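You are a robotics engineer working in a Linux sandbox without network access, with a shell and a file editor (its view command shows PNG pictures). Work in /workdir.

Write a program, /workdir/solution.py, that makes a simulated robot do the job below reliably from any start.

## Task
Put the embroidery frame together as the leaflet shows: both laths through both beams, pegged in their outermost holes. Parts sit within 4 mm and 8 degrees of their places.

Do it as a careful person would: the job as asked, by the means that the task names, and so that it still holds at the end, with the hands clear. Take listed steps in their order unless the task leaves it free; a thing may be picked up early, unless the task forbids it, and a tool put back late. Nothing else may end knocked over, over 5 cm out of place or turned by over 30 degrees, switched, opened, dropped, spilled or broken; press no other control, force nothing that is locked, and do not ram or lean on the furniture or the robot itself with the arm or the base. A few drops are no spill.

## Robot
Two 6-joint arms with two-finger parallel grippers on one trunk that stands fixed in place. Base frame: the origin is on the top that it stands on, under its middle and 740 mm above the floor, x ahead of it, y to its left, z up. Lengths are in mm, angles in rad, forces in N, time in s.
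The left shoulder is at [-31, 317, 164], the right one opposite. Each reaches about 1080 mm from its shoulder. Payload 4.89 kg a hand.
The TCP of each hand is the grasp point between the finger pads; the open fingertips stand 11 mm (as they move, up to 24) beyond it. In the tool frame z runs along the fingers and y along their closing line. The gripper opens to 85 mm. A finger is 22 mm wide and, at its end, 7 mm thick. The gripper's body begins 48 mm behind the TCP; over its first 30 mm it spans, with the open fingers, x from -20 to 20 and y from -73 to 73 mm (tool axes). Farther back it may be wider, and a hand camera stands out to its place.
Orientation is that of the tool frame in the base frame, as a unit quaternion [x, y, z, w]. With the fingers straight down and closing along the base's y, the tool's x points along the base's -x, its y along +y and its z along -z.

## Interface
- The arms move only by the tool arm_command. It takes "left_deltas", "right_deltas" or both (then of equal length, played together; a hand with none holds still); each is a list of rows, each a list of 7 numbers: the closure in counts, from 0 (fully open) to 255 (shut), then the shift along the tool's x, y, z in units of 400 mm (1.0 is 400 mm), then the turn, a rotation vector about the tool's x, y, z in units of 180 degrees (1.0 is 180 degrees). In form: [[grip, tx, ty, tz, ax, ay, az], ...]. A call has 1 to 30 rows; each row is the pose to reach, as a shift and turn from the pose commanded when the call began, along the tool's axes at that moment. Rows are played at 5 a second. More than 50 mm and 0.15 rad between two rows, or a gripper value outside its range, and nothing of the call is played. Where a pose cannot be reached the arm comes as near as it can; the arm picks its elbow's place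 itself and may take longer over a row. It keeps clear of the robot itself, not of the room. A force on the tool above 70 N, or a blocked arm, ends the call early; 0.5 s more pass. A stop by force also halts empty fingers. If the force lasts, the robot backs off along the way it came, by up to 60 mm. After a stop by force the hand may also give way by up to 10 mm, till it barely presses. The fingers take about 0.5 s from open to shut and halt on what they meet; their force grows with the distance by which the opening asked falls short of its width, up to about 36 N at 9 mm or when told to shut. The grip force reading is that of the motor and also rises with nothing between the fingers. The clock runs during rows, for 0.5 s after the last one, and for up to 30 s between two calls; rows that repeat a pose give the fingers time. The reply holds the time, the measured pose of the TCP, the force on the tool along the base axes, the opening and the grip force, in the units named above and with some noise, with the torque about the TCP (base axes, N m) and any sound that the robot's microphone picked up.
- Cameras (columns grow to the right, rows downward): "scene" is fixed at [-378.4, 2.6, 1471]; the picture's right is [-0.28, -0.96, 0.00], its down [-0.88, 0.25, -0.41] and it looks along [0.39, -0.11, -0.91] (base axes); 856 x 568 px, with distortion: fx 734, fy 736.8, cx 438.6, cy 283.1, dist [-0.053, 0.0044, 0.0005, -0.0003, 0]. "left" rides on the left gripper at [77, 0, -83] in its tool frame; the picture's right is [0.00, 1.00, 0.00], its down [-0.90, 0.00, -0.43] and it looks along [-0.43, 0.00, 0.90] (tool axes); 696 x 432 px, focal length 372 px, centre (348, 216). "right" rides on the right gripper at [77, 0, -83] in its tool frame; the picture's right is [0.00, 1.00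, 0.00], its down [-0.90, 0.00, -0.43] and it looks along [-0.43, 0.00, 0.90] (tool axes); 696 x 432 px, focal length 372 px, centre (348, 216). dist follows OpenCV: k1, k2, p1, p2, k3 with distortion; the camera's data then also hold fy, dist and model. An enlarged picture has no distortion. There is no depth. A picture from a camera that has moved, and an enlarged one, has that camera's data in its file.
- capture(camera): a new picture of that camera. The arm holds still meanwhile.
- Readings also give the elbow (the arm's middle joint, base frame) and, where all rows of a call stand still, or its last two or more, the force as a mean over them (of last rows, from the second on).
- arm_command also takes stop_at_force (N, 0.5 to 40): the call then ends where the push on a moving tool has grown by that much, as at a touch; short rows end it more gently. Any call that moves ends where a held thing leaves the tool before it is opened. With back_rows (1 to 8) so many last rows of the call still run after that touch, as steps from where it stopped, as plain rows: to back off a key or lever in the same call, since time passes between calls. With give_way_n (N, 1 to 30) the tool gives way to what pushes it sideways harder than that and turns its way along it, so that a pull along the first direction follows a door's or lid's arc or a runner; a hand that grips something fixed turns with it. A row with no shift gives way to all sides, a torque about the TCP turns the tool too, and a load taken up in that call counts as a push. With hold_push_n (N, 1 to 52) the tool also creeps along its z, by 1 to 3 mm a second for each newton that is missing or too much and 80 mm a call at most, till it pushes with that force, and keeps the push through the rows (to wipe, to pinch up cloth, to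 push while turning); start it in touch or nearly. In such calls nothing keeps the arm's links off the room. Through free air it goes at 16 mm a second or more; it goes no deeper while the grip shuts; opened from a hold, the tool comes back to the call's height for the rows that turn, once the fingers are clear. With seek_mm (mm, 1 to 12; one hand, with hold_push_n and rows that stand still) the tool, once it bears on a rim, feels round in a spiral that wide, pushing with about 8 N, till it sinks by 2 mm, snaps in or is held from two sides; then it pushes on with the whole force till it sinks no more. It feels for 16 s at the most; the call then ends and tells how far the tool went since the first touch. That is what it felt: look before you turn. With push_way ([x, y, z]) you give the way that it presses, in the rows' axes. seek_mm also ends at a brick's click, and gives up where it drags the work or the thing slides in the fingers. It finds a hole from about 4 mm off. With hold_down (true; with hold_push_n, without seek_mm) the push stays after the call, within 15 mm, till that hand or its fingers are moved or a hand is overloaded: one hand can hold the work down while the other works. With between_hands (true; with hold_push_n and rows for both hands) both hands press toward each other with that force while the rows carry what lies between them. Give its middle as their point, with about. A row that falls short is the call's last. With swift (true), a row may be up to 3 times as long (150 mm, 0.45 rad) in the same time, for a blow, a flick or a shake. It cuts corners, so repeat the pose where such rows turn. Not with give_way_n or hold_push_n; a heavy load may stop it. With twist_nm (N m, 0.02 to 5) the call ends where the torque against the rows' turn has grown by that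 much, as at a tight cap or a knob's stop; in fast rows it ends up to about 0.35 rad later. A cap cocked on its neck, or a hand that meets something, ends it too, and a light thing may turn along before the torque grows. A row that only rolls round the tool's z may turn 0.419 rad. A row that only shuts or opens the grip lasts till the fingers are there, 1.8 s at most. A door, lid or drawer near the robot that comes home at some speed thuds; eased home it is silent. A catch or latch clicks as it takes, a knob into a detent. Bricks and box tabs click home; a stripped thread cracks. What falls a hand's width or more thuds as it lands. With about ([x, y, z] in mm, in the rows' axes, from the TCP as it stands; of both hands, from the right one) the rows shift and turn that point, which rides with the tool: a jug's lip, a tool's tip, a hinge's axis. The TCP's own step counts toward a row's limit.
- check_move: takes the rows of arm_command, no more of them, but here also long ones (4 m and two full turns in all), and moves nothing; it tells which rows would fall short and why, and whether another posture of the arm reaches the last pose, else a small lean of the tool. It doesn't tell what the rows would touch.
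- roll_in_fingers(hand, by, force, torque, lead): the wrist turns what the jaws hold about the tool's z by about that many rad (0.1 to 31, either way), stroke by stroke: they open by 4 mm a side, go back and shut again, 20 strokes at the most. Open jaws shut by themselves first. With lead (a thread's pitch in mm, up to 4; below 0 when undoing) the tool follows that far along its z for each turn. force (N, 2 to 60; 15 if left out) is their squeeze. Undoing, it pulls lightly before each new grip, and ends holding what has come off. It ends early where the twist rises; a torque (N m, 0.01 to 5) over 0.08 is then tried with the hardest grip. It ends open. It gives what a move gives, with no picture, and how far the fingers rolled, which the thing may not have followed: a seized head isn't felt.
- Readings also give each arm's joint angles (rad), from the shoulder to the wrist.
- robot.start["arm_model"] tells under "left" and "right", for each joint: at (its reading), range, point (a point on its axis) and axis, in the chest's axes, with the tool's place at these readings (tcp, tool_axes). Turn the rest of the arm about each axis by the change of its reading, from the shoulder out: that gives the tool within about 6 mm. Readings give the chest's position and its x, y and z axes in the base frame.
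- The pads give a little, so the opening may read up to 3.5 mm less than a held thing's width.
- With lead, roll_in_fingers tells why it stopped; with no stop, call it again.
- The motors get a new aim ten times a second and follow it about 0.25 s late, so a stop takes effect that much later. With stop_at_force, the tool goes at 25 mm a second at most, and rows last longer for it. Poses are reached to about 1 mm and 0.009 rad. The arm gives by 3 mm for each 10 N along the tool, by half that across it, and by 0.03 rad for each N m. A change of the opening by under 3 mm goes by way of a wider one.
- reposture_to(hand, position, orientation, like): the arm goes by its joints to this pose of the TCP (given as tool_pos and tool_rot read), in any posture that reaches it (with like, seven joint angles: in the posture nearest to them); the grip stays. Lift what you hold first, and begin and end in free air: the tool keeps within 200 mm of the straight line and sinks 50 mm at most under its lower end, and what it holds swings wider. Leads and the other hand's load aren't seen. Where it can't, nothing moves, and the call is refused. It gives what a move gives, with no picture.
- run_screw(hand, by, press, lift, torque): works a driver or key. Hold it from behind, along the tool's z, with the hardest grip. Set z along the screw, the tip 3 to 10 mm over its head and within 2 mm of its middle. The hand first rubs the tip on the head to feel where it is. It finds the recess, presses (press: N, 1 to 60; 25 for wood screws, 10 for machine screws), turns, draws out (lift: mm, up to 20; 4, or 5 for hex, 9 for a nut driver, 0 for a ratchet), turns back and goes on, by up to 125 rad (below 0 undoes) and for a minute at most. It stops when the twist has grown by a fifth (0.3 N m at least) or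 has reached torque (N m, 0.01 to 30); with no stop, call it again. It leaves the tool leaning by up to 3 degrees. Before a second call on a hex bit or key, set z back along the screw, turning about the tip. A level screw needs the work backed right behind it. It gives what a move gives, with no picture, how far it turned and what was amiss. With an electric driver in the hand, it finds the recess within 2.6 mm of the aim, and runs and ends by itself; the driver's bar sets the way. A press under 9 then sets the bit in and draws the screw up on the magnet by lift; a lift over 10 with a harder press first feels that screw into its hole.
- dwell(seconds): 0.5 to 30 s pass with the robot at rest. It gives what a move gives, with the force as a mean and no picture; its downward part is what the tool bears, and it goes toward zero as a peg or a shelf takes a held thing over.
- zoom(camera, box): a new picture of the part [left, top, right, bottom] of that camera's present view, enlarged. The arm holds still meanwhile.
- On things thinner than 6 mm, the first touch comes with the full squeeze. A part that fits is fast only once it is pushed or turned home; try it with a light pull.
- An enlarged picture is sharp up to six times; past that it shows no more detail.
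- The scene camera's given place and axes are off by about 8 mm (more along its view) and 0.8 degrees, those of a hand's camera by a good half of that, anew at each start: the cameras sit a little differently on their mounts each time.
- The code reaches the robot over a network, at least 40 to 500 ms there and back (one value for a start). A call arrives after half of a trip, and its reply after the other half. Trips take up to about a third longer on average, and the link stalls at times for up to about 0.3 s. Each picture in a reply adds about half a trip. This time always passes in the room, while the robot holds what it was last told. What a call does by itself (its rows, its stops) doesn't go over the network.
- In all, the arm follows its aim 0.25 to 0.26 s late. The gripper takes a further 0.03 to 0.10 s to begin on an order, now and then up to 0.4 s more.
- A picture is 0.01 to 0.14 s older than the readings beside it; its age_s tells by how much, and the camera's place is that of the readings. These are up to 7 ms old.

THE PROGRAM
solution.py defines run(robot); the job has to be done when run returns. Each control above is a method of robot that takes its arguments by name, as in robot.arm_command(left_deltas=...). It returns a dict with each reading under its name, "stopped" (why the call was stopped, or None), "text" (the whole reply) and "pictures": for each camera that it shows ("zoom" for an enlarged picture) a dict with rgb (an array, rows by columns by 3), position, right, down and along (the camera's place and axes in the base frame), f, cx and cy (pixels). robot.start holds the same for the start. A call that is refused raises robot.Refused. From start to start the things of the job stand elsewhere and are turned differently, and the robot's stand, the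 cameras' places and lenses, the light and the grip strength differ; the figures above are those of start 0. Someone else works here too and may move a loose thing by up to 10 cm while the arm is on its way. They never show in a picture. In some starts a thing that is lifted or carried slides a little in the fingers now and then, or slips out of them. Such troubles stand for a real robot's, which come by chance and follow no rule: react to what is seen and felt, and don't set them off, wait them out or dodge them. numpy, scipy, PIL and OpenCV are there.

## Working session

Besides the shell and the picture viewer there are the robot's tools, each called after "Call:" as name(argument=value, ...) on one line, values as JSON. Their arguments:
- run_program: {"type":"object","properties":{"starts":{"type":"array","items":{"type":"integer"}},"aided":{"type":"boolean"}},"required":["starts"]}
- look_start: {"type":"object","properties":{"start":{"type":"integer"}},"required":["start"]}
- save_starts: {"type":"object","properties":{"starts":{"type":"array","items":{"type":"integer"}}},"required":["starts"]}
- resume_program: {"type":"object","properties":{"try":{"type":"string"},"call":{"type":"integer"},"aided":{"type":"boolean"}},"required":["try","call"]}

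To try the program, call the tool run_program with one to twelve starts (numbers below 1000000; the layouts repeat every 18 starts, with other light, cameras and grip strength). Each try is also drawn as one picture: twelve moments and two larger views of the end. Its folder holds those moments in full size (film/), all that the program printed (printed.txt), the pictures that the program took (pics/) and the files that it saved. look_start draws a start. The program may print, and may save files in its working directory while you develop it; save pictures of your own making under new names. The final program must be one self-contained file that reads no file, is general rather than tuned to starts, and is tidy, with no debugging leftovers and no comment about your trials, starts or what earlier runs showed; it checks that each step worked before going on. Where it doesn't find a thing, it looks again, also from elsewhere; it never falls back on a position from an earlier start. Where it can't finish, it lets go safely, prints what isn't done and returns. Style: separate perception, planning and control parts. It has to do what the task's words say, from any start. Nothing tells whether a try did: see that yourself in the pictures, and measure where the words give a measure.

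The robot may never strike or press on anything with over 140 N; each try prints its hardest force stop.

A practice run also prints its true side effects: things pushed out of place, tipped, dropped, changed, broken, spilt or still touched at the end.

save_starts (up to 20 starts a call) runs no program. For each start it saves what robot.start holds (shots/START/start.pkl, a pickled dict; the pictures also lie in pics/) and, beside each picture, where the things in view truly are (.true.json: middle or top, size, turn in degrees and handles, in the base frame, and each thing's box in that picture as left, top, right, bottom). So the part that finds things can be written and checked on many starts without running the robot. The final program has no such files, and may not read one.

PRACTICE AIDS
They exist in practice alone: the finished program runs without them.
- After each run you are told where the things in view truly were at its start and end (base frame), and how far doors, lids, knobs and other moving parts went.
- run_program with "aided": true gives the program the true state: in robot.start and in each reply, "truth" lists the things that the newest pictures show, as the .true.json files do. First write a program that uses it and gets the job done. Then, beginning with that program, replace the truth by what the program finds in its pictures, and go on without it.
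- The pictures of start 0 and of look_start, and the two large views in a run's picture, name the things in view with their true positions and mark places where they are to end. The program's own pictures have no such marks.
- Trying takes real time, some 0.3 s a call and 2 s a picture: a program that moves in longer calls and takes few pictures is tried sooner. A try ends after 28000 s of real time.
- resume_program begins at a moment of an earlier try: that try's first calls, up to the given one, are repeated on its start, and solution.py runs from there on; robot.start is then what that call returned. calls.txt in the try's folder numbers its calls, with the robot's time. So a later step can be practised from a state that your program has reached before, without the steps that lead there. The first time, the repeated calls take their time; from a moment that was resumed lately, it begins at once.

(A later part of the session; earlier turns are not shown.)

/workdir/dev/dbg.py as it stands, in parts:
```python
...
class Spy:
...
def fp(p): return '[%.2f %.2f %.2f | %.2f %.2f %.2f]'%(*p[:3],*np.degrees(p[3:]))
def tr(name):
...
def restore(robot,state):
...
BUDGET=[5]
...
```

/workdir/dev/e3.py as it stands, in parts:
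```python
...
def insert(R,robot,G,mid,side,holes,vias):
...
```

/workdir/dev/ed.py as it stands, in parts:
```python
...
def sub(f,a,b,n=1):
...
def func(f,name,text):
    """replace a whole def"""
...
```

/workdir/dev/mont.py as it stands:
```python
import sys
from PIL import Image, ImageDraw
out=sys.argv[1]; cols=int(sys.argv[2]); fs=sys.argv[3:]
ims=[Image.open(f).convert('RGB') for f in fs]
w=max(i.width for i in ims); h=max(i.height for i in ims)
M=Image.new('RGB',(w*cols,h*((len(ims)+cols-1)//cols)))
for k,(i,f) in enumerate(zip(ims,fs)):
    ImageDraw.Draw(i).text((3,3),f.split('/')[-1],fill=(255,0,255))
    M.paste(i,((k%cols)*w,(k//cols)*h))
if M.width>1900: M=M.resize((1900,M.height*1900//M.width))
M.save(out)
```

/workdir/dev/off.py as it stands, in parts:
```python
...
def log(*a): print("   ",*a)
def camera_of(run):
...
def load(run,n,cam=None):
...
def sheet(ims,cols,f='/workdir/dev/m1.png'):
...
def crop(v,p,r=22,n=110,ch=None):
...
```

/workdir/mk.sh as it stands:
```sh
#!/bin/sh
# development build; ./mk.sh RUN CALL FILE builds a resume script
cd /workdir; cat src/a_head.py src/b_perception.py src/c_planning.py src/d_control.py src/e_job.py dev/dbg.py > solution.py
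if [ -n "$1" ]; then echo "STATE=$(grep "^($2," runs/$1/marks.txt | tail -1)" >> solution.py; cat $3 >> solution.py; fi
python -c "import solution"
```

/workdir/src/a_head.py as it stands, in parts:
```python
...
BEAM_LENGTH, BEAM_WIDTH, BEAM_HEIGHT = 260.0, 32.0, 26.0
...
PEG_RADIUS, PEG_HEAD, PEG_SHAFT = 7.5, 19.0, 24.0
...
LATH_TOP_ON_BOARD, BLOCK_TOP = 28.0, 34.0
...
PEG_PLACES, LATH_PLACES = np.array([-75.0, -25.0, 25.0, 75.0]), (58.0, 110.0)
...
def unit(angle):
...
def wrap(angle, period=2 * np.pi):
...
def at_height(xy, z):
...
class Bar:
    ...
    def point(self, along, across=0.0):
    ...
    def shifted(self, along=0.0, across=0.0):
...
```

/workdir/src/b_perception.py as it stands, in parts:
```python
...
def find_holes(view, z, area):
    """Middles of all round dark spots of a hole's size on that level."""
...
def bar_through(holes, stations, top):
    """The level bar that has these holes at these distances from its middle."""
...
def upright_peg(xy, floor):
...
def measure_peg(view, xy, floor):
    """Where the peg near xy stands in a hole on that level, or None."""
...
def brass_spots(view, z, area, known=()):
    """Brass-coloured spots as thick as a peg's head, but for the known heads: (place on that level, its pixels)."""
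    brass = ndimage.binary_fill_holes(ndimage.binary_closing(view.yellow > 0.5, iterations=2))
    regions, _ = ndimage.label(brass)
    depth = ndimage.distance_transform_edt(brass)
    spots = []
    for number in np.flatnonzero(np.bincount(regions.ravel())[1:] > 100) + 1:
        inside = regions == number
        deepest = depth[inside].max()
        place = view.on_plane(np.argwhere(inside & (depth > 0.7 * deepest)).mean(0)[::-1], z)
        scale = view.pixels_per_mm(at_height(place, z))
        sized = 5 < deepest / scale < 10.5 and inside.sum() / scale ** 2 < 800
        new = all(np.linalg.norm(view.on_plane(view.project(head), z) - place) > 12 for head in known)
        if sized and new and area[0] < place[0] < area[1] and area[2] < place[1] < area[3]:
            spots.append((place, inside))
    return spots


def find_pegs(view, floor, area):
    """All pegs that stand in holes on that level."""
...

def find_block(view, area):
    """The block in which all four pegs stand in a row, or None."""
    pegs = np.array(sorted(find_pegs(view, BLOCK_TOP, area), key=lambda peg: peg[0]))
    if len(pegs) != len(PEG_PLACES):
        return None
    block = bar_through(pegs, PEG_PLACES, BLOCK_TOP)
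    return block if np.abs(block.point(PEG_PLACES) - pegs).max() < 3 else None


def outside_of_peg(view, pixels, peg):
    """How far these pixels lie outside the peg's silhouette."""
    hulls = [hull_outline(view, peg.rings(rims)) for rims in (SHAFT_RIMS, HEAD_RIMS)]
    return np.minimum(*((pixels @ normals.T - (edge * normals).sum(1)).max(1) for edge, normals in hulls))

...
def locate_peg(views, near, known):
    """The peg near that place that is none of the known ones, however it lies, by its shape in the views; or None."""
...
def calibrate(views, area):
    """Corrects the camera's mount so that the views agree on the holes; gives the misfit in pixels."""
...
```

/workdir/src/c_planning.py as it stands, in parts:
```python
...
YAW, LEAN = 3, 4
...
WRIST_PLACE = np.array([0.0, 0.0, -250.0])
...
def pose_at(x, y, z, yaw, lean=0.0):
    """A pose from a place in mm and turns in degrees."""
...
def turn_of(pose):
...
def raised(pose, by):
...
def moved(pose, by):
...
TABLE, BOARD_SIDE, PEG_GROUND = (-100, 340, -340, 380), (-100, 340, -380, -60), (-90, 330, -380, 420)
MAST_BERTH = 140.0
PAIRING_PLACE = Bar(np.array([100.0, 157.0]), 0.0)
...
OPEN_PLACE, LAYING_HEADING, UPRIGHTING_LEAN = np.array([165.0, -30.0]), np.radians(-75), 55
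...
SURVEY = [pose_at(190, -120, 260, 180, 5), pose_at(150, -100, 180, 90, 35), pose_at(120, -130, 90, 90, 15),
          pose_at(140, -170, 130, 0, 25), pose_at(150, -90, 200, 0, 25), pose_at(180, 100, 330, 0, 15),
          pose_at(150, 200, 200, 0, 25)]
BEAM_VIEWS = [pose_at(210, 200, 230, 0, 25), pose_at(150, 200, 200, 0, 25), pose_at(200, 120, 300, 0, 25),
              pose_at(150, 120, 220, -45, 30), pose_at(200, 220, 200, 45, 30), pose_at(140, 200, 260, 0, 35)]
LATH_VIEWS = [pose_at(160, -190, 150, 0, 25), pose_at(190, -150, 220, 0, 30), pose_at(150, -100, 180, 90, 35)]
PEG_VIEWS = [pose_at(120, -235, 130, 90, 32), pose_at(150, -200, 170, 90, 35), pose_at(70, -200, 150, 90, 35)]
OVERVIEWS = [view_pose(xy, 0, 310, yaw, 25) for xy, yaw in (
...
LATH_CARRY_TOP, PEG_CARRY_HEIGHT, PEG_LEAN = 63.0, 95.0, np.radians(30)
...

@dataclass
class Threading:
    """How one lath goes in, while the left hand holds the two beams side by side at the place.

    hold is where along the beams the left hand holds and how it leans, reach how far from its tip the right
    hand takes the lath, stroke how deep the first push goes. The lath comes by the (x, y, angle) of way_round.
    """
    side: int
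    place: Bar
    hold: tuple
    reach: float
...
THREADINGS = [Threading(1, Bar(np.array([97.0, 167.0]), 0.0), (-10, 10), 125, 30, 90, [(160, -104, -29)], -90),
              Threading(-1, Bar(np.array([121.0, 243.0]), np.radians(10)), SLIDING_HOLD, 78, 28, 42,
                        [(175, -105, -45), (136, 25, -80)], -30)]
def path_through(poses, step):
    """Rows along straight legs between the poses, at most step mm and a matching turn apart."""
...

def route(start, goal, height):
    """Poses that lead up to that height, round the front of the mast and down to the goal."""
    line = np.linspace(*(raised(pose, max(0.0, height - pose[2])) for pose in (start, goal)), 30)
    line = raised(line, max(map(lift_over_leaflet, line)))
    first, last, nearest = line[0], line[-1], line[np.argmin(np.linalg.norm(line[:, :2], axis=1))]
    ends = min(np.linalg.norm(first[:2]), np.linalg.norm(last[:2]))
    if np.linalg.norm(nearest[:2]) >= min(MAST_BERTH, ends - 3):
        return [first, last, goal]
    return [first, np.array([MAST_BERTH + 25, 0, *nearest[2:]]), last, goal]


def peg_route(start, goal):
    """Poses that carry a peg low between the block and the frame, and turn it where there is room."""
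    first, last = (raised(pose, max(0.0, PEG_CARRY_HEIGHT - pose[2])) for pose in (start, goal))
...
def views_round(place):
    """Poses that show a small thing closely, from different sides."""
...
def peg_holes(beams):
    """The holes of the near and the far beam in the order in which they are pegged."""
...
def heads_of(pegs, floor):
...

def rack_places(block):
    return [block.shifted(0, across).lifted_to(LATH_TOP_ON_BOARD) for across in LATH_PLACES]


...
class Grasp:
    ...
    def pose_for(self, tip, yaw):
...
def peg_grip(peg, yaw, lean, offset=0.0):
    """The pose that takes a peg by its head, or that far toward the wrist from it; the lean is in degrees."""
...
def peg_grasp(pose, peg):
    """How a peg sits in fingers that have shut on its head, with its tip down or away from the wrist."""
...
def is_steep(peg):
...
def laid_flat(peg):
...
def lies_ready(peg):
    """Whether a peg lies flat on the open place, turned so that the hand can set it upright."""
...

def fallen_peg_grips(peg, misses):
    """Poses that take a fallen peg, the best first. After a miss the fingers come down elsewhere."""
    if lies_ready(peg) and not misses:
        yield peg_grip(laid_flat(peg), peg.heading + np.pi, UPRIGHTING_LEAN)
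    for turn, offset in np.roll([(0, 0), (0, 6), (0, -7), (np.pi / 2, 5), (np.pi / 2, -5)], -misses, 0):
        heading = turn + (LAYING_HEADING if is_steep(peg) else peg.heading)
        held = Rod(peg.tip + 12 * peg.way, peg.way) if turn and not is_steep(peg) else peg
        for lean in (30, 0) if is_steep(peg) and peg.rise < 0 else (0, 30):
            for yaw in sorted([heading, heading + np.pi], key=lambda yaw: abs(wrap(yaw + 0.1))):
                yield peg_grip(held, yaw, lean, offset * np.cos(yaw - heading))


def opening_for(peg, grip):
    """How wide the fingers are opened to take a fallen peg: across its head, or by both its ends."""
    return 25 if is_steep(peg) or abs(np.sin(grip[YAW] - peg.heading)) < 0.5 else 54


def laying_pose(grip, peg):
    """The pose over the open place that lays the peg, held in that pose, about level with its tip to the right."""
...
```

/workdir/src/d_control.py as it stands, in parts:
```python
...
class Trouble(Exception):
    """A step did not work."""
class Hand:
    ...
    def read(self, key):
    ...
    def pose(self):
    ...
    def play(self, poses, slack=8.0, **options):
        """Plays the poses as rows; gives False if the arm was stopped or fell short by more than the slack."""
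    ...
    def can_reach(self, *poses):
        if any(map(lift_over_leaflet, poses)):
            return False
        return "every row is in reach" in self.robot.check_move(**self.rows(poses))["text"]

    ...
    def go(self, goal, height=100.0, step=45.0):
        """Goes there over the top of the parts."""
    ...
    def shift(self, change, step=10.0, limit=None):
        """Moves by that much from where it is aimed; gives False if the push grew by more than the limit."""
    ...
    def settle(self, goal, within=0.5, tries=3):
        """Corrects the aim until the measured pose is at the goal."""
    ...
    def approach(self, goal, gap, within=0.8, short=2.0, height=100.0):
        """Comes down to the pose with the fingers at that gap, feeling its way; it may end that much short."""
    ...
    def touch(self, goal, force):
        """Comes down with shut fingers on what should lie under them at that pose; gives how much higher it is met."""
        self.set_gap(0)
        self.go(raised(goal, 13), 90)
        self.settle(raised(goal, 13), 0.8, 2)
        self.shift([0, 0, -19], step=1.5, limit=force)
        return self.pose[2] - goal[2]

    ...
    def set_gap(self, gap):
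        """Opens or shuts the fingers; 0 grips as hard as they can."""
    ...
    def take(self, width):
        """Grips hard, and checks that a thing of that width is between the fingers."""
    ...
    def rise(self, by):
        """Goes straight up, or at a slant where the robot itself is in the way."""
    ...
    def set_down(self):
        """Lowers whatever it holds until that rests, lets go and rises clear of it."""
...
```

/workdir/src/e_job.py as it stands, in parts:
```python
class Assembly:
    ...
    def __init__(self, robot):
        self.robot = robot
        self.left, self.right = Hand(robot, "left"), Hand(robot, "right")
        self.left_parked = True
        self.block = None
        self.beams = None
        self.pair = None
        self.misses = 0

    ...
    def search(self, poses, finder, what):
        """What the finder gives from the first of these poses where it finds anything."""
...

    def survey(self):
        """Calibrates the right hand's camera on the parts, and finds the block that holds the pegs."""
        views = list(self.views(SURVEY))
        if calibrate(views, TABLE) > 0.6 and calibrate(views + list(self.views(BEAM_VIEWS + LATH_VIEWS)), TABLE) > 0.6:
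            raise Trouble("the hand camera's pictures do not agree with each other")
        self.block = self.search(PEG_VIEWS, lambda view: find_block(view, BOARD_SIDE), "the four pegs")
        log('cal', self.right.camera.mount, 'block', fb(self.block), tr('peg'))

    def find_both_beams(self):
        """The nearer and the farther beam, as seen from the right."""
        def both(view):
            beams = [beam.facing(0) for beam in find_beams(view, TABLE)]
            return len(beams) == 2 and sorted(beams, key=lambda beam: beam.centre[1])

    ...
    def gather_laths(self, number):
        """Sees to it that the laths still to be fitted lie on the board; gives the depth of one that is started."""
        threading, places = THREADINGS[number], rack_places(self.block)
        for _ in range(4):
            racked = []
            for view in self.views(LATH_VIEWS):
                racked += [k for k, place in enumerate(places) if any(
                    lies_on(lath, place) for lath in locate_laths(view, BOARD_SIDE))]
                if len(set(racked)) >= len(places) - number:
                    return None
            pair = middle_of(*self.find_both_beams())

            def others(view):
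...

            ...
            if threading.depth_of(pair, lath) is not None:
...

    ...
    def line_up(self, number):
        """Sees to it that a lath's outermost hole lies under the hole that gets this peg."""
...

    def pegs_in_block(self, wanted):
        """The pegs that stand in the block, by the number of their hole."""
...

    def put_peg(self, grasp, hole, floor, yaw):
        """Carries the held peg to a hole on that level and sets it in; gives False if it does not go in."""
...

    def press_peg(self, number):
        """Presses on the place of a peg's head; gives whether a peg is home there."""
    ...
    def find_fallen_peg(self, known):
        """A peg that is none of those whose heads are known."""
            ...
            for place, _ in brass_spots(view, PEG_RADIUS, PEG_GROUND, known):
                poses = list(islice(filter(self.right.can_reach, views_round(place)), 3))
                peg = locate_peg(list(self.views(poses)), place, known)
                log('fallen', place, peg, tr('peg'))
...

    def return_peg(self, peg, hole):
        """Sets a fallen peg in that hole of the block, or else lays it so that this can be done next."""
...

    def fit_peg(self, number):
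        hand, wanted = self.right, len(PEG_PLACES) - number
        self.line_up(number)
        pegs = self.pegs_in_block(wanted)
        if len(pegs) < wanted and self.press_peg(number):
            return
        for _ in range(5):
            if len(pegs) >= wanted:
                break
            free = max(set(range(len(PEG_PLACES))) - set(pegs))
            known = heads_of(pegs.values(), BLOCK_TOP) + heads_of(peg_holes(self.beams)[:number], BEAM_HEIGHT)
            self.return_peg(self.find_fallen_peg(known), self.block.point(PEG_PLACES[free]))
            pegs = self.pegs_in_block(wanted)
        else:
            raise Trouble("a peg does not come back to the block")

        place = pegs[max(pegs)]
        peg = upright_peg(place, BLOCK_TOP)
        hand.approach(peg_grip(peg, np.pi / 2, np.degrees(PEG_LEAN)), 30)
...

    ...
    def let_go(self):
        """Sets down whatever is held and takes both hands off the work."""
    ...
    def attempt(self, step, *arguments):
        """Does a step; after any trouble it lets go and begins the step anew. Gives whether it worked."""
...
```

```bash
cd /workdir; cat > dev/s.sh <<'EOF'
#!/bin/sh
# short view of a run's log: RUN FROM COUNT
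grep -v "^#[0-9]* [0-9]*s \(pegs\|beams\|depth\|TROUBLE\|sight\|track\|cal\|held\|grip \|stroke\)" /workdir/runs/$1/printed.txt | sed 's/ (right hand): the force on the tool changed by as much as//; s/array//g; s/<[0-9]* -2[67][0-9] 3[12] y[-0-9]* t0> *//g; s/  */ /g' | awk -v a=${2:-0} '{n=substr($1,2)+0; if($1!~/^#/) n=p; p=n; if(n>=a) print}' | head -${3:-60} | cut -c1-${4:-190}
EOF
chmod +x dev/s.sh; dev/s.sh 046_start2 150 50; echo; dev/s.sh 046_start3 150 50
```

```text
#164 315s FORCED DROP peg [165.00 -15.93 95.68 | -56.66 29.78 -0.02]
Trouble: forced drop
#179 348s proud -6.511404610069647 [0.5 0.4 0.2] <185 65 8 y-22 t90>
#192 368s peg fit 0.05 2 -0.86
#192 368s fallen [180.47 54.67] Rod(tip=([193.09, 84.79, 6.31]), way=([ 0.37, 0.93, -0.03])) <185 65 8 y-22 t90>
#198 378s gripped 14.8 [180.61 53.73 25.44 | 68.11 0.00 0.00]
#200 388s STOP right [164.30 -30.40 25.30 | -75.05 -1.88 0.00] for [164.94 -30.12 15.72 | -75.00 -1.95 0.00] 4 [-0.4 0.5 -0.2]
#220 420s peg fit 0.04 3 -0.94
#220 420s fallen [164.86 -32.25] Rod(tip=([173.82, -63.87, 6.89]), way=([ 0.27, -0.96, -0.01])) <168 -43 7 y-165 t90>
#225 430s gripped 14.5 [162.04 -21.13 24.11 | 105.41 55.00 0.00]
#228 442s hole None [ 210.77 -272.88] tip [ 210.4 -295.62 50.61] <210 -296 72 y-45 t0>
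#230 447s STOP right [210.90 -256.10 60.10 | -89.72 -35.15 0.34] for [210.78 -256.30 50.83 | -89.99 -35.19 0.02] 4 [0.2 0.3 0.7]
#230 447s in [-0.07 0.3 5.26] [0.2 0.3 0.7]
#235 456s STOP right [171.20 -246.50 113.40 | -11.61 -6.12 0.07] for [120.00 -235.00 130.00 | 90.00 32.00 0.00] [ 0.1 0.6 -0.3]
#236 457s STOP right [171.40 -246.60 113.40 | -11.73 -6.12 0.06] for [150.00 -200.00 170.00 | 90.00 35.00 0.00] [ 0. -0.8 0.6]
#237 458s STOP right [171.40 -246.60 113.40 | -11.73 -6.12 0.06] for [70.00 -200.00 150.00 | 90.00 35.00 0.00] [1.3 0.4 0.4]
#250 468s STOP right [35.90 -236.00 100.10 | 104.87 45.08 0.43] for [-5.03 -260.21 84.95 | 150.00 45.00 0.00] [-0.3 0.1 0.2]
#250 468s fallen [ 48.86 -291.32] None 
#263 479s peg fit 0.06 3 -0.74
#263 479s fallen [ 105.01 -292.3 ] Rod(tip=([ 112.05, -271.16, 9.03]), way=([ 0.02, 0. , -1. ])) 
#270 489s gripped 14.4 [109.68 -264.90 62.01 | 105.00 30.00 0.00]
#273 496s FORCED DROP peg [183.31 -175.77 103.28 | 90.00 29.96 0.00]
Trouble: forced drop
#289 531s proud -6.711404610069636 [-0.3 0.1 0.6] <89 -232 16 y-164 t90> 
#305 547s peg fit 0.05 2 -0.59
#305 547s fallen [ 90.13 -246.46] Rod(tip=([ 83.17, -211.62, 14.28]), way=([-0.28, 0.96, -0.04])) <89 -232 16 y-164 t90> 
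#312 555s STOP right [92.00 -237.90 53.90 | 106.74 30.01 0.06] for [90.85 -237.51 35.40 | 106.49 30.00 0.00] [0.4 0.7 1.1]
Trouble: the right hand met something on its way down
#328 591s proud -6.111404610069641 [ 1. 0.5 -0.3] <89 -232 16 y-164 t90> 
#344 607s peg fit 0.04 2 -0.63
#344 607s fallen [ 90.22 -246.35] Rod(tip=([ 82.97, -211.68, 12.94]), way=([-0.29, 0.96, -0.07])) <89 -232 16 y-164 t90> 
#352 617s STOP right [88.10 -230.90 49.20 | 106.53 30.41 -0.03] for [88.11 -231.30 34.54 | 106.38 30.13 -0.16] [0.1 0.2 0.4]
Trouble: the right hand met something on its way down
#368 652s proud -6.011404610069647 [ 0.1 -0.2 -0.1] <89 -232 16 y-164 t90> 
#384 668s peg fit 0.04 2 -0.65
#384 668s fallen [ 90.23 -246.47] Rod(tip=([ 83.11, -211.87, 13.48]), way=([-0.29, 0.96, -0.06])) <89 -232 16 y-164 t90> 
#391 676s STOP right [92.60 -244.50 57.50 | 106.57 30.17 0.08] for [92.77 -244.32 35.01 | 106.62 30.01 0.01] [0.8 0.7 1. ]
Trouble: the right hand met something on its way down
#406 711s proud -5.311404610069644 [-0.5 -0.7 0.1] <89 -232 16 y-164 t90> 
#422 727s peg fit 0.05 2 -0.6
#422 727s fallen [ 90.23 -246.49] Rod(tip=([ 83.1 , -211.93, 12.52]), way=([-0.28, 0.96, -0.08])) <89 -232 16 y-164 t90> 
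#432 734s STOP right [100.60 -228.70 58.10 | 16.67 30.24 0.02] for [100.34 -229.18 33.15 | 16.56 30.01 0.00] [-0.4 -0.2 0.1]
Trouble: the right hand met something on its way down
#447 768s proud -6.811404610069644 [-0.4 0.1 0.6] <89 -232 16 y-164 t90> 
#463 784s peg fit 0.05 2 -0.54
#463 784s fallen [ 90.59 -246.65] Rod(tip=([ 83.15, -211.95, 12.19]), way=([-0.28, 0.96, -0.06])) <89 -232 16 y-164 t90> 
#469 790s STOP right [101.20 -229.50 57.10 | 16.55 29.98 -0.03] for [100.51 -229.28 33.24 | 16.50 30.00 -0.00] [-0.5 -0.1 0.2]
Trouble: the right hand met something on its way down
#484 824s proud -6.611404610069641 [-0.1 0.4 -0.6] <89 -232 16 y-164 t90> 
#500 840s peg fit 0.05 2 -0.63

#160 341s FORCED DROP peg [165.00 -36.67 95.18 | -30.00 30.07 0.00]
Trouble: forced drop
#175 378s proud -5.4114046100696385 [ 1.2 -1.4 0.1] <170 -9 8 y-31 t90>
#188 401s peg fit 0.04 3 -0.82
#188 401s fallen [175.86 1.55] Rod(tip=([158.74, -27.3 , 7.08]), way=([-0.52, -0.86, -0.01])) <170 -9 8 y-31 t90>
#193 412s gripped 14.6 [176.10 1.35 25.44 | 58.78 0.00 0.00]
#195 420s STOP right [165.20 -30.00 25.40 | 104.79 0.52 0.26] for [165.06 -30.08 15.16 | 104.99 0.43 0.01] 4 [-0.8 -0.1 -0.7]
#215 454s peg fit 0.04 3 -0.73
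#215 454s fallen [164.67 -30.34] Rod(tip=([173.68, -62.21, 7.15]), way=([ 0.26, -0.97, -0. ])) <168 -42 7 y15 t90>
#221 467s gripped 14.3 [162.19 -19.38 24.11 | 105.02 55.00 0.00]
#224 479s hole None [ 181.8 -270.7] tip [ 180.7 -292.49 49.41] <181 -293 70 y165 t0>
#226 485s STOP right [182.10 -253.80 60.20 | -89.81 -35.23 0.06] for [181.82 -254.34 50.98 | -89.99 -35.12 0.00] 4 [1.3 1.3 1. ]
#226 485s in [0.31 0.51 5.21] [1.3 1.3 1. ]
#231 495s STOP right [156.00 -246.00 112.30 | -14.63 -7.27 -0.12] for [120.00 -235.00 130.00 | 90.00 32.00 0.00] [ 0.7 0.8 -0.1]
#232 496s STOP right [156.10 -246.00 112.40 | -14.62 -7.28 -0.01] for [150.00 -200.00 170.00 | 90.00 35.00 0.00] [ 0.5 -1. 0. ]
#233 497s STOP right [156.10 -246.00 112.40 | -14.62 -7.28 -0.01] for [70.00 -200.00 150.00 | 90.00 35.00 0.00] [0.4 0.9 0.1]
#246 509s fallen [ 16.36 -288.34] None 
#258 518s peg fit 0.06 2 -0.73
#258 518s fallen [ 72.71 -288.92] Rod(tip=([ 81.39, -268.8 , 11.7 ]), way=([-0.01, 0. , -1. ])) 
#264 530s gripped 14.7 [79.98 -262.56 64.69 | 105.00 30.00 0.00]
#267 538s FORCED DROP peg [181.80 -242.51 103.06 | 90.00 30.17 0.00]
Trouble: forced drop
#283 577s proud -5.4114046100696385 [-0.4 0. -0.5] <126 -222 16 y165 t90> 
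#295 599s STOP right [118.80 -215.40 106.60 | 10.78 -0.26 -0.32] for [127.39 -222.60 107.00 | 90.00 0.00 0.00] [-0.1 0.5 0.3]
#295 599s peg fit 0.06 2 -0.38
#295 599s fallen [ 127.39 -213.6 ] Rod(tip=([ 119.82, -241.82, 15.09]), way=([-0.26, -0.97, -0. ])) <126 -222 16 y165 t90> 
#300 604s STOP right [118.90 -215.40 106.40 | 11.71 0.35 0.08] for [130.30 -203.10 62.65 | 74.85 30.00 0.00] [0.5 0.1 0.9]
Trouble: the right arm does not reach [ 130. -203. 63.]
#303 611s OFF right [-7.98 0.96 -1.20 | 1.28 0.43 0.06]
#317 644s proud -6.4114046100696385 [-0.3 -0.6 -1. ] <126 -222 16 y165 t90> 
#329 665s STOP right [119.70 -214.40 106.50 | 12.74 0.08 -0.35] for [127.32 -222.66 107.00 | 90.00 0.00 0.00] [-0.5 -1. -0.4]
#329 665s peg fit 0.05 2 -0.39
#329 665s fallen [ 127.32 -213.66] Rod(tip=([ 119.74, -242.21, 15.04]), way=([-0.26, -0.97, -0. ])) <126 -222 16 y165 t90> 
#334 671s STOP right [119.70 -214.50 106.20 | 13.55 0.23 -0.03] for [128.61 -209.27 62.56 | 74.93 30.00 0.00] [-0.1 0.5 -0.4]
Trouble: the right arm does not reach [ 129. -209. 63.]
#350 710s proud -6.111404610069641 [-0.2 0.5 0.9] <126 -222 16 y165 t90> 
#362 732s STOP right [118.90 -214.50 106.90 | 12.74 -0.24 -0.09] for [127.12 -222.95 107.00 | 90.00 0.00 0.00] [ 1. -0.1 -0.2]
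#362 732s peg fit 0.06 2 -0.42
#362 732s fallen [ 127.12 -213.95] Rod(tip=([ 119.83, -241.83, 15.13]), way=([-0.26, -0.97, -0. ])) <126 -222 16 y165 t90> 
#370 745s gripped 14.5 [132.17 -196.35 34.77 | 74.82 30.00 0.00]
#372 752s STOP right [163.30 -29.20 27.30 | 105.52 30.14 0.20] for [164.62 -29.94 14.52 | 105.02 30.26 0.01] 5 [ 0. -0.1 0.4]
#392 786s peg fit 0.05 3 -0.71
#392 786s fallen [166.95 -43.49] Rod(tip=([175.76, -75.79, 6.69]), way=([ 0.26, -0.97, -0.01])) <170 -55 7 y-165 t90> 
#397 798s gripped 14.6 [164.26 -32.97 24.11 | 105.03 55.00 0.00]
#400 810s hole None [ 81.81 -269.38] tip [ 83.92 -291.8 49.93] <84 -292 71 y-74 t1> 
#404 818s STOP right [82.40 -251.50 59.90 | -90.12 -34.97 -0.12] for [81.30 -251.50 50.18 | -90.24 -34.98 0.25] 4 [-0.6 -0.5 0.4]
#404 818s in [0.66 0.68 5.33] [-0.6 -0.5 0.4]
#409 828s STOP right [97.80 -244.20 112.90 | -13.60 -6.90 -0.25] for [120.00 -235.00 130.00 | 90.00 32.00 0.00] [-0.2 0.2 0.2]
#410 830s STOP right [98.10 -244.20 113.00 | -13.11 -6.46 -0.05] for [150.00 -200.00 170.00 | 90.00 35.00 0.00] [-0.3 -0.3 -0.8]
#411 831s STOP right [98.00 -244.30 113.00 | -13.11 -6.46 -0.05] for [70.00 -200.00 150.00 | 90.00 35.00 0.00] [ 0.7 -0.3 -0.5]
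```

```bash
cd /workdir && dev/s.sh 046_start3 412 400 170 | grep -v "proud\|peg fit\|for \[120.00\|for \[150.00 -200\|for \[70.00" | head -42; python dev/mont.py dev/m1.png 2 $(ls runs/046_start2/pics/*_right.png | tail -4)
```

```text
#424 842s fallen [ 16.48 -288.38] None 
#436 852s fallen [ 72.88 -288.59] Rod(tip=([ 82.14, -268.4 , 11.45]), way=([ 0.01, 0.01, -1. ])) 
#442 864s gripped 14.6 [80.20 -262.24 64.44 | 105.00 30.00 0.00]
#445 869s FORCED DROP peg [94.38 -240.21 104.15 | 104.98 29.99 0.02]
Trouble: forced drop
#474 932s STOP right [109.30 -212.70 106.50 | 14.82 -0.13 -0.10] for [117.24 -219.94 107.00 | 90.00 0.00 0.00] [-0.7 0.9 -0.3]
#474 932s fallen [ 117.24 -210.94] Rod(tip=([ 103.05, -236.47, 14.93]), way=([-0.48, -0.88, -0. ])) <114 -218 16 y-29 t90> 
#482 945s gripped 14.4 [122.45 -201.36 34.46 | 61.09 30.00 0.00]
#484 952s STOP right [164.30 -29.50 26.50 | 105.15 30.09 -0.03] for [164.88 -29.98 14.60 | 105.01 30.06 0.00] 5 [-0.1 0.6 1.7]
#504 986s fallen [165.82 -35.59] Rod(tip=([174.59, -68. , 6.59]), way=([ 0.27, -0.96, -0.02])) <169 -48 7 y15 t90> 
#509 998s gripped 14.3 [162.78 -25.26 24.11 | 105.45 55.00 0.00]
#512 1011s hole None [ 81.81 -269.38] tip [ 82.11 -291.55 50.23] <82 -292 71 y135 t0> 
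#514 1016s STOP right [82.70 -252.70 60.10 | -89.75 -34.97 -0.01] for [81.89 -253.00 50.24 | -89.99 -35.11 0.00] 4 [1.1 1.2 0.6]
#514 1016s in [0.97 0.39 5.81] [1.1 1.2 0.6]
#534 1040s fallen [ 17.08 -288.65] None 
#546 1050s fallen [ 72.95 -290.33] Rod(tip=([ 82.39, -269.72, 10.78]), way=([ 0.01, 0. , -1. ])) 
#552 1061s gripped 14.7 [80.43 -263.46 63.77 | 105.00 30.00 0.00]
#555 1068s hole None [ 181.8 -270.7] tip [ 182.47 -248.21 50.19] <182 -249 71 y120 t0> 
#557 1072s STOP right [181.60 -264.50 86.50 | 89.75 29.92 0.32] for [181.72 -264.21 58.69 | 89.99 29.97 0.02] [ 0. 0.8 -0.3]
#557 1072s in [ 0.05 -0.24 23.79] [ 0. 0.8 -0.3]
#562 1080s STOP right [181.80 -262.20 86.20 | 89.84 29.90 0.29] for [181.51 -261.45 57.83 | 90.19 30.15 -0.12] [ 0.2 -0.3 0.6]
#562 1080s in [ 0.24 2.08 23.48] [ 0.2 -0.3 0.6]
#565 1086s STOP right [182.40 -266.20 86.70 | 89.81 29.82 0.38] for [181.82 -266.27 58.67 | 89.99 29.97 0.02] [ 1. 0.8 -0.6]
#565 1086s in [ 0.91 -1.84 23.97] [ 1. 0.8 -0.6]
#568 1092s STOP right [182.30 -259.80 81.30 | 89.77 30.00 0.23] for [181.72 -260.29 58.69 | 89.99 29.97 0.01] [-0.1 0.1 0.1]
#568 1092s in [ 0.67 4.39 18.59] [-0.1 0.1 0.1]
#575 1102s STOP right [182.50 -268.80 85.00 | 90.02 29.92 -0.09] for [181.33 -267.84 58.77 | 90.40 30.03 -0.27] [1. 0.6 0.3]
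#575 1102s in [ 0.63 -4.54 22.28] [1. 0.6 0.3]
#578 1111s STOP right [166.30 -30.50 51.20 | 90.09 29.82 -0.02] for [165.20 -30.06 15.10 | 90.38 30.02 -0.26] 4 [ 0.1 -0.2 0. ]
#602 1146s fallen [ 129.63 -296.95] Rod(tip=([ 133.26, -276.41, 10.31]), way=([ 0.01, 0. , -1. ])) <167 -70 22 y-120 t180> 
#608 1157s gripped 14.9 [131.13 -270.13 63.29 | 105.00 30.00 0.00]
#611 1164s hole None [ 181.8 -270.7] tip [ 182.2 -248.4 49.33] <167 -70 22 y-120 t180> <182 -248 70 y71 t0> 
#617 1173s STOP right [181.80 -264.20 87.70 | 89.55 30.18 0.12] for [181.67 -264.10 58.86 | 89.83 30.25 -0.03] [-0.4 0. 0.9]
#617 1173s in [ 0.05 -0.45 24.22] [-0.4 0. 0.9]
#624 1184s STOP right [181.20 -262.60 87.80 | 89.64 30.15 0.10] for [181.89 -262.22 59.02 | 89.91 30.18 -0.06] [-0.1 -0.1 -0.5]
#624 1184s in [-0.56 1.17 24.32] [-0.1 -0.1 -0.5]
#631 1194s STOP right [181.80 -264.80 87.60 | 89.73 30.18 0.07] for [181.99 -265.30 59.36 | 89.87 30.05 -0.22] [ 0.1 -0.4 0.4]
#631 1194s in [ 0.03 -1.05 24.12] [ 0.1 -0.4 0.4]
#635 1200s STOP right [181.60 -260.20 87.90 | 90.16 30.08 0.04] for [181.88 -259.46 59.65 | 90.34 30.02 -0.09] [0.2 0. 1.1]
#635 1200s in [-0.14 3.64 24.41] [0.2 0. 1.1]
#638 1206s STOP right [182.00 -267.20 87.70 | 90.16 30.08 0.04] for [181.76 -267.79 59.41 | 90.01 30.09 0.00] [ 1. 0.2 -0.2]
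#638 1206s in [ 0.26 -3.36 24.21] [ 1. 0.2 -0.2]
```

View /workdir/dev/m1.png

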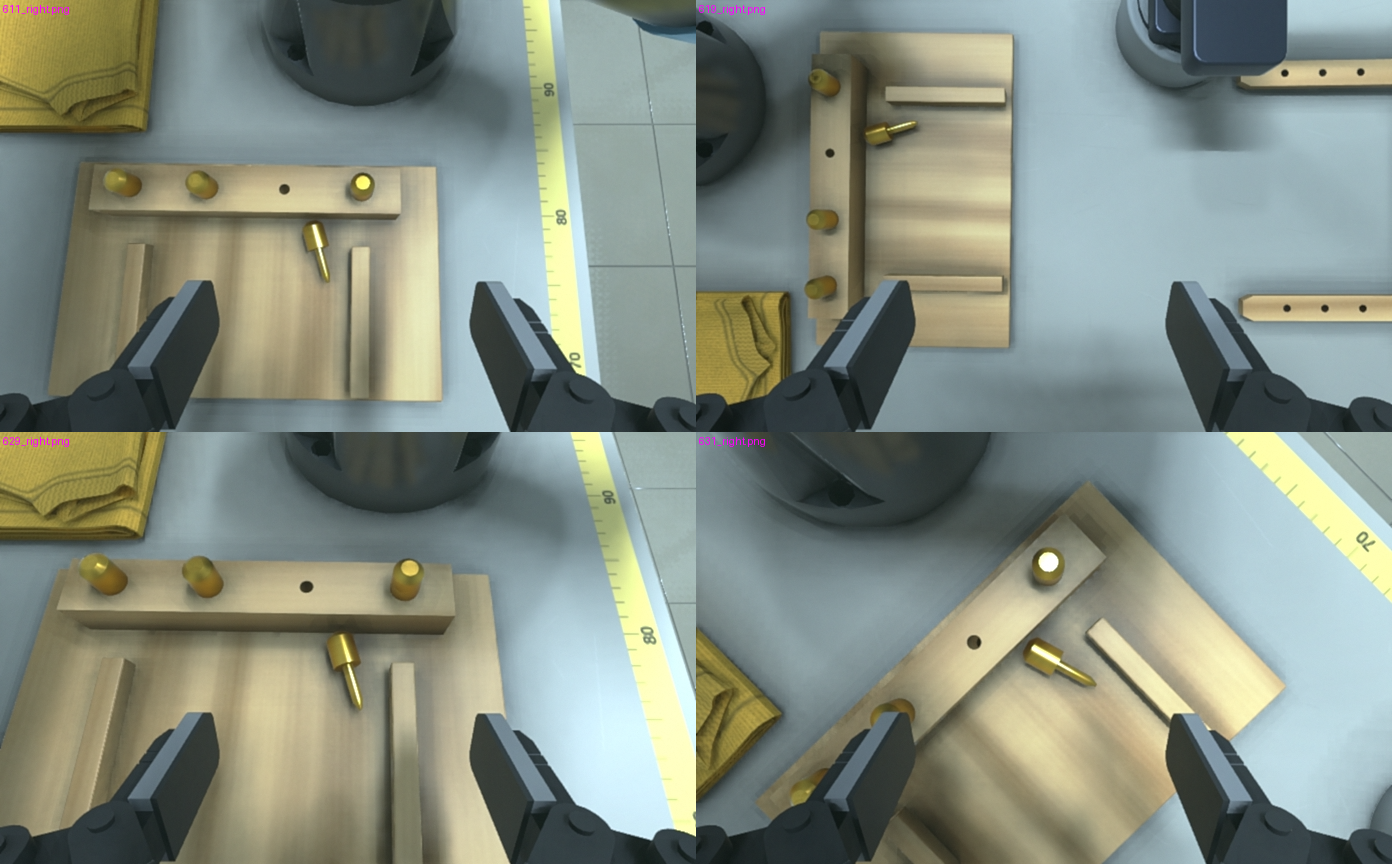

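```bash
cd /workdir && python - <<'EOF'
import sys; sys.path.insert(0,'dev')
from ed import *
sub(A,'''@dataclass
class Rod:''','''@dataclass
class Block:
    """The block on the board that holds the pegs: where it lies, and the places of its pegs and its empty holes."""
    bar: Bar
    pegs: list
    holes: list


@dataclass
class Rod:''')
func(B,'find_block','''
def find_block(view, area):
    """The block, by the row of its pegs and empty holes; None unless all four of them show."""
    pegs = find_pegs(view, BLOCK_TOP, area)
    marks = np.reshape([*pegs, *find_holes(view, BLOCK_TOP, area)], (-1, 2))
    for ends in np.argwhere(np.abs(np.linalg.norm(marks[:, None] - marks, axis=2) - np.ptp(PEG_PLACES)) < 3):
        bar = bar_through(marks[ends], PEG_PLACES[[0, -1]], BLOCK_TOP)
        misses = np.linalg.norm(bar.point(PEG_PLACES)[:, None] - marks, axis=2)
        if bar.along[0] > 0 and misses.min(1).max() < 3:
            row = misses.argmin(1)
            return Block(bar, list(marks[row[row < len(pegs)]]), list(marks[row[row >= len(pegs)]]))
    return None
''')
sub(C,"MAST_BERTH = 140.0","MAST_BERTH, RIGHT_FOOT, FOOT_BERTH = 140.0, np.array([60.0, -420.0]), 255.0")
sub(C,"PEG_VIEWS = [pose_at(120, -235, 130, 90, 32), pose_at(150, -200, 170, 90, 35), pose_at(70, -200, 150, 90, 35)]",
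"PEG_VIEWS = [pose_at(120, -235, 130, 90, 32), pose_at(150, -200, 170, 90, 35), pose_at(70, -200, 150, 90, 35),\n             pose_at(190, -215, 160, 45, 30), pose_at(130, -170, 230, 90, 25)]")
func(C,'lift_over_leaflet','''
def wrist_of(pose):
    return pose[:3] + turn_of(pose).apply(WRIST_PLACE)


def lift_over_leaflet(pose):
    """By how much a pose must be raised to keep the wrist and the forearm off the leaflet."""
    ahead, _, height = wrist_of(pose) - [285, 0, 300]
    return max(0.0, 1.3 * ahead - height) if ahead > 0 else 0.0


def step_from_foot(pose):
    """By how much a pose must be moved to keep the wrist off the foot of the right arm."""
    away = wrist_of(pose)[:2] - RIGHT_FOOT
    return away * max(0.0, FOOT_BERTH / np.linalg.norm(away) - 1)


def is_cramped(pose):
    return lift_over_leaflet(pose) > 0 or np.linalg.norm(step_from_foot(pose)) > 10
''')
func(C,'route','''
def route(start, goal, height):
    """Poses that lead up to that height, round the front of the mast and the arm's foot, and down to the goal."""
    line = np.linspace(*(raised(pose, max(0.0, height - pose[2])) for pose in (start, goal)), 30)
    line = raised(line, max(map(lift_over_leaflet, line)))
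    first, last, nearest = line[0], line[-1], line[np.argmin(np.linalg.norm(line[:, :2], axis=1))]
    berth = min(MAST_BERTH, np.linalg.norm(first[:2]) - 3, np.linalg.norm(last[:2]) - 3)
    detour = [np.array([MAST_BERTH + 25, 0, *nearest[2:]])] if np.linalg.norm(nearest[:2]) < berth else []
    way = path_through([first, *detour, last], 45)
    if any(step_from_foot(pose).any() for pose in way):
        detour = [moved(pose, step_from_foot(pose)) for pose in way]
    return [first, *detour, last, goal]
''')
sub(C,'''def rack_places(block):
    return [block.shifted(''','''def rack_places(block):
    return [block.bar.shifted(''')
func(C,'fallen_peg_grips','''
def fallen_peg_grips(peg, misses):
    """Poses that take a fallen peg, the best first. After a miss the fingers come down elsewhere."""
    if lies_ready(peg) and not misses:
        yield peg_grip(laid_flat(peg), peg.heading + np.pi, UPRIGHTING_LEAN)
    for turn, offset in np.roll([(0, 0), (0, 7), (0, 20), (0, -7), (np.pi / 2, 5), (np.pi / 2, -5)], -misses, 0):
        heading = turn + (LAYING_HEADING if is_steep(peg) else peg.heading)
        if is_steep(peg):
            held, aside = peg, np.clip(offset, -7, 7)
        else:
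            along, aside = (12, offset) if turn else (offset, 0)
            held = Rod(peg.tip + along * peg.way, peg.way)
        for lean in (30, 0) if is_steep(peg) and peg.rise < 0 else (0, 30):
            for yaw in sorted([heading, heading + np.pi], key=lambda yaw: abs(wrap(yaw + 0.1))):
                yield peg_grip(held, yaw, lean, aside * np.cos(yaw - heading))
''')
sub(D,"if any(map(lift_over_leaflet, poses)):","if any(map(is_cramped, poses)):")
sub(D,"""        self.go(raised(goal, 13), 90)
        self.settle(raised(goal, 13), 0.8, 2)
        self.shift([0, 0, -19], step=1.5, limit=force)""","""        self.go(raised(goal, 28), 90)
        self.settle(raised(goal, 28), 0.8, 2)
        self.shift([0, 0, -34], step=2, limit=force)""")
func(E,'survey','''
    def survey(self):
        """Calibrates the right hand's camera on the holes in the parts."""
        views = list(self.views(SURVEY))
        if calibrate(views, TABLE) > 0.6 and calibrate(views + list(self.views(BEAM_VIEWS + LATH_VIEWS)), TABLE) > 0.6:
            raise Trouble("the hand camera's pictures do not agree with each other")
        log('cal', self.right.camera.mount)

    def find_block(self):
        block = self.search(PEG_VIEWS, lambda view: find_block(view, BOARD_SIDE), "the block for the pegs")
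        log('pegs', block.pegs, block.holes, tr('peg'))
        return block
''')
sub(E,"        self.block = None\n","")
sub(E,"rack_places(self.block)","rack_places(self.find_block())")
s=open(E).read(); a=s.index("    def pegs_in_block"); b=s.index("    def put_peg"); open(E,'w').write(s[:a]+s[b:])
func(E,'return_peg','''
    def take_fallen_peg(self, peg):
        """Tries one grip after another until the fingers find room; gives the one that they shut in."""
        hand = self.right
        self.misses += 1
        for grip in filter(hand.can_reach, fallen_peg_grips(peg, self.misses - 1)):
            try:
                hand.approach(grip, opening_for(peg, grip), short=4)
            except Trouble:
                hand.rise(25)
                continue
            hand.set_gap(0)
            log('gripped', hand.gap, fp(grip))
            if not 4 < hand.gap < opening_for(peg, grip) - 3:
                raise Trouble("the fingers missed the peg")
            self.misses = 0
            return grip
        raise Trouble("the fingers find no room beside the peg")

    def return_peg(self, peg, hole):
        """Sets a fallen peg in that hole of the block, or else lays it so that this can be done next."""
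        hand = self.right
        grip = self.take_fallen_peg(peg)
        if is_steep(peg) and peg.rise < 0 or grip[LEAN] >= np.radians(UPRIGHTING_LEAN):
            grasp = peg_grasp(hand.pose, peg if is_steep(peg) else laid_flat(peg))
            hand.shift([0, 0, 40], step=8)
            if self.put_peg(grasp, hole, BLOCK_TOP, np.sign(grasp.lean + 0.2) * np.pi / 2):
                return
            hand.go(np.array([*OPEN_PLACE, *hand.aim[2:]]))
        else:
            hand.go(laying_pose(grip, peg), step=25)
        hand.set_down()

    def gather_pegs(self, number):
        """Sees to it that the pegs still to be set stand in the block; gives their places."""
        wanted, block = len(PEG_PLACES) - number, self.find_block()
        if len(block.pegs) < wanted:
            self.find_both_beams()
            if self.press_peg(number):
                return []
        for _ in range(6):
            if len(block.pegs) >= wanted:
                return block.pegs
            known = heads_of(block.pegs, BLOCK_TOP) + heads_of(peg_holes(self.beams)[:number], BEAM_HEIGHT)
            self.return_peg(self.find_fallen_peg(known), block.holes[-1])
            block = self.find_block()
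        raise Trouble("a peg does not come back to the block")
''')
func(E,'fit_peg','''
    def fit_peg(self, number):
        hand, places = self.right, self.gather_pegs(number)
        if not places:
            return
        self.line_up(number)
        peg = upright_peg(places[-1], BLOCK_TOP)
        hand.approach(peg_grip(peg, np.pi / 2, np.degrees(PEG_LEAN)), 30)
        hand.take(2 * PEG_RADIUS)
        grasp = peg_grasp(hand.pose, peg)
        hand.shift([0, 0, 32], step=6)
        yaw = np.radians(THREADINGS[number % 2].peg_yaw)
        if not self.put_peg(grasp, peg_holes(self.beams)[number], BEAM_HEIGHT, yaw):
            self.put_peg(grasp, places[-1], BLOCK_TOP, np.pi / 2)
            raise Trouble("the peg does not go into the frame")
        if not self.press_peg(number):
            raise Trouble("the peg is not home")
''')
sub(E,"""                poses = list(islice(filter(self.right.can_reach, views_round(place)), 3))
                peg = locate_peg(list(self.views(poses)), place, known)""","""                views = islice(self.views(filter(self.right.can_reach, views_round(place))), 3)
                peg = locate_peg(list(views), place, known)""")
EOF
cat >> dev/dbg.py <<'EOF'
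class Spent(BaseException): pass
CALLS=[1000]
_ga=Spy.__getattr__
def _limited(s,k):
    CALLS[0]-=1
    if CALLS[0]<0: raise SystemError('dev call budget spent')
    return _ga(s,k)
Spy.__getattr__=_limited
EOF
python - <<'EOF'
import sys,glob; sys.path.insert(0,'/workdir/dev')
from off import *
import time
for run in ('046_start2','046_start3','044_start1','044_start0'):
    cam=camera_of(run); n=ok=0; res={}
    for f in sorted(glob.glob(f'/workdir/runs/{run}/pics/*_right.png'),key=lambda f:int(f.split('/')[-1].split('_')[0]))[:130]:
        j=json.load(open(f[:-4]+'.json'))
        if j['position'][1]<-190 and j['position'][2]>200 and abs(j['right'][0])>0.99:
            b=find_block(load(run,f,cam),BOARD_SIDE); k=None if b is None else (len(b.pegs),len(b.holes)); res[k]=res.get(k,0)+1
            if b is None: print(f[-14:],j['position'])
    print(run,res)
EOF
```

```text
/209_right.png [150.7, -214.7, 281.9]
/325_right.png [151.5, -214.4, 281.9]
/366_right.png [151.6, -216.0, 282.2]
/489_right.png [121.6, -255.0, 240.5]
/569_right.png [150.9, -214.3, 281.4]
046_start2 {(4, 0): 2, (3, 1): 25, None: 5}
046_start3 {(4, 0): 2, (3, 1): 28, (2, 2): 10}
044_start1 {(4, 0): 2, (3, 1): 1, (2, 2): 1, (1, 3): 1}
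/343_right.png [185.0, -280.9, 211.5]
/356_right.png [117.8, -254.6, 240.8]
044_start0 {(4, 0): 3, (3, 1): 18, None: 2}
```

```bash
cd /workdir && python - <<'EOF'
import sys,glob; sys.path.insert(0,'/workdir/dev')
from off import *
ims=[]
for n in (209,325,366,489,569):
    v=load('046_start2',n); sp=brass_spots(v,43.5,BOARD_SIDE)
    print(n,[(s[0].round(),measure_peg(v,s[0],34) is not None) for s in sp],len(find_holes(v,34,BOARD_SIDE)))
    for x in (61,161,211): ims+=[crop(v,(x,-272,43),20,160),crop(v,(x,-272,43),20,160,v.yellow*255)]
sheet(ims,6)
EOF
```

```text
209 [(array([ 162., -272.]), True), (array([ 111., -271.]), True)] 1
325 [(array([ 211., -272.]), True), (array([ 162., -272.]), True)] 2
366 [(array([ 211., -272.]), True), (array([ 162., -271.]), True)] 3
489 [(array([ 211., -272.]), True), (array([ 162., -271.]), True)] 2
569 [(array([ 211., -272.]), True), (array([ 161., -272.]), True)] 3
```

View /workdir/dev/m1.png

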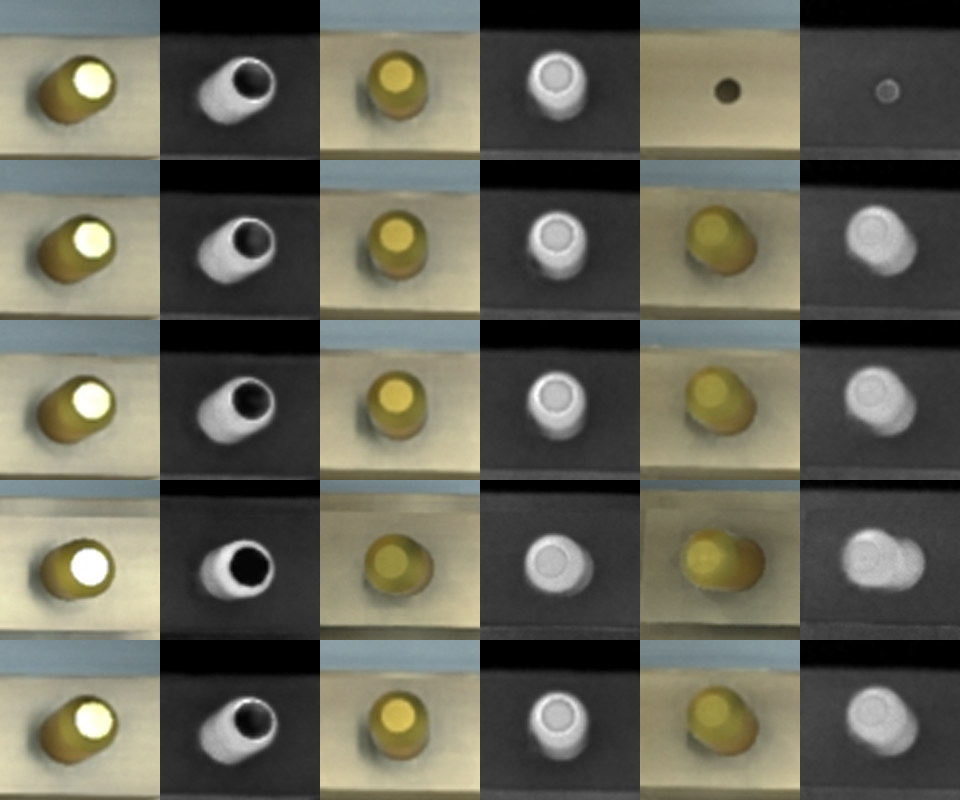

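```bash
cd /workdir && python - <<'EOF'
import sys; sys.path.insert(0,'dev')
from ed import *
sub(B,"""    brass = ndimage.binary_fill_holes(ndimage.binary_closing(view.yellow > 0.5, iterations=2))
""","""    with_glints = ndimage.binary_fill_holes(ndimage.binary_dilation(view.yellow > 0.5, iterations=3))
    brass = ndimage.binary_erosion(with_glints, iterations=3)
""")
EOF
python - <<'EOF'
import sys,glob; sys.path.insert(0,'/workdir/dev')
from off import *
for n in (209,325,366,489,569):
    b=find_block(load('046_start2',n),BOARD_SIDE); print(n,b and (b.pegs,b.holes))
EOF
python dev/t_peg.py | awk '{print $3}' | tr '\n' ' '
cat > dev/pegdrop.py <<'EOF'

import random
def run(robot):
    job=restore(robot,STATE); R=job.right; rng=random.Random(SEED); CALLS[0]=NCALLS
    job.find_both_beams()
    for k in range(ROUNDS):
        block=job.find_block(); place=block.pegs[-1]; peg=upright_peg(place,BLOCK_TOP)
        R.approach(peg_grip(peg,np.pi/2,30),30); R.take(15); grasp=peg_grasp(R.pose,peg); R.shift([0,0,32],step=6)
        side=rng.randrange(2); yaw=np.radians(THREADINGS[side].peg_yaw); hole=peg_holes(job.beams)[side]
        rows=path_through([R.aim,*peg_route(R.aim,grasp.pose_for(at_height(hole+22*unit(yaw),42),yaw))],30)
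        d=np.cumsum([0]+[np.linalg.norm((b-a)[:3])+12 for a,b in zip(rows,rows[1:])]); u=(k+rng.random())/ROUNDS
        n=max(1,int(np.searchsorted(d,u*d[-1]))); rows=(rows+[rows[-1]]*3)[:n+2]
        if len(rows)>30: R.play(rows[:-20]); n-=len(rows)-20; rows=rows[-20:]
        r=R.rows(rows)
        for x in r['right_deltas'][n:]: x[0]=150
        R.reading=R.robot.arm_command(**r); R.aim=rows[-1]; R.grip=150; R.set_gap(0)
        log('FORCED DROP',fp(rows[n-1])); job.let_go(); BUDGET[0]=3
        res=[]
        if not job.attempt(lambda: res.append(job.gather_pegs(0))) or not res[-1]: log('END',res); return
        log('RESCUED')
EOF
./mk.sh; grep MARK runs/046_start2/printed.txt runs/046_start3/printed.txt | grep "MARK 5"
```

```text
209 ([array([  61.71, -269.42]), array([ 111.62, -269.79]), array([ 161.36, -270.33])], [array([ 211.12, -271.2 ])])
325 ([array([  61.72, -269.57]), array([ 161.34, -270.57]), array([ 210.62, -271.76])], [array([ 111.45, -270.2 ])])
366 ([array([  61.87, -269.5 ]), array([ 161.48, -270.43]), array([ 210.77, -271.66])], [array([ 111.61, -270.04])])
489 ([array([  61.8 , -269.34]), array([ 161.49, -270.73]), array([ 210.08, -271.83])], [array([ 111.36, -270.11])])
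569 ([array([  61.36, -269.46]), array([ 161.02, -270.3 ]), array([ 210.29, -271.63])], [array([ 111.14, -270.04])])
0.18 (array([116.5 0.07 (array([234.75, 0.12 (array([164.06, 0.11 (array([164.01, 0.1 0.07 0.06 0.06 0.1 0.41 0.06 0.05 0.43 0.08 0.05 0.07 0.05 0.07 0.08 0.06 0.11 0.06 0.53 0.53 0.13 runs/046_start2/printed.txt:#149 281s MARK 5
runs/046_start3/printed.txt:#147 306s MARK 5
```

```bash
cd /workdir && ./mk.sh 046_start2 149 dev/pegdrop.py && echo "SEED,ROUNDS,NCALLS=1,7,800" >> solution.py
```

```text
(no output)
```

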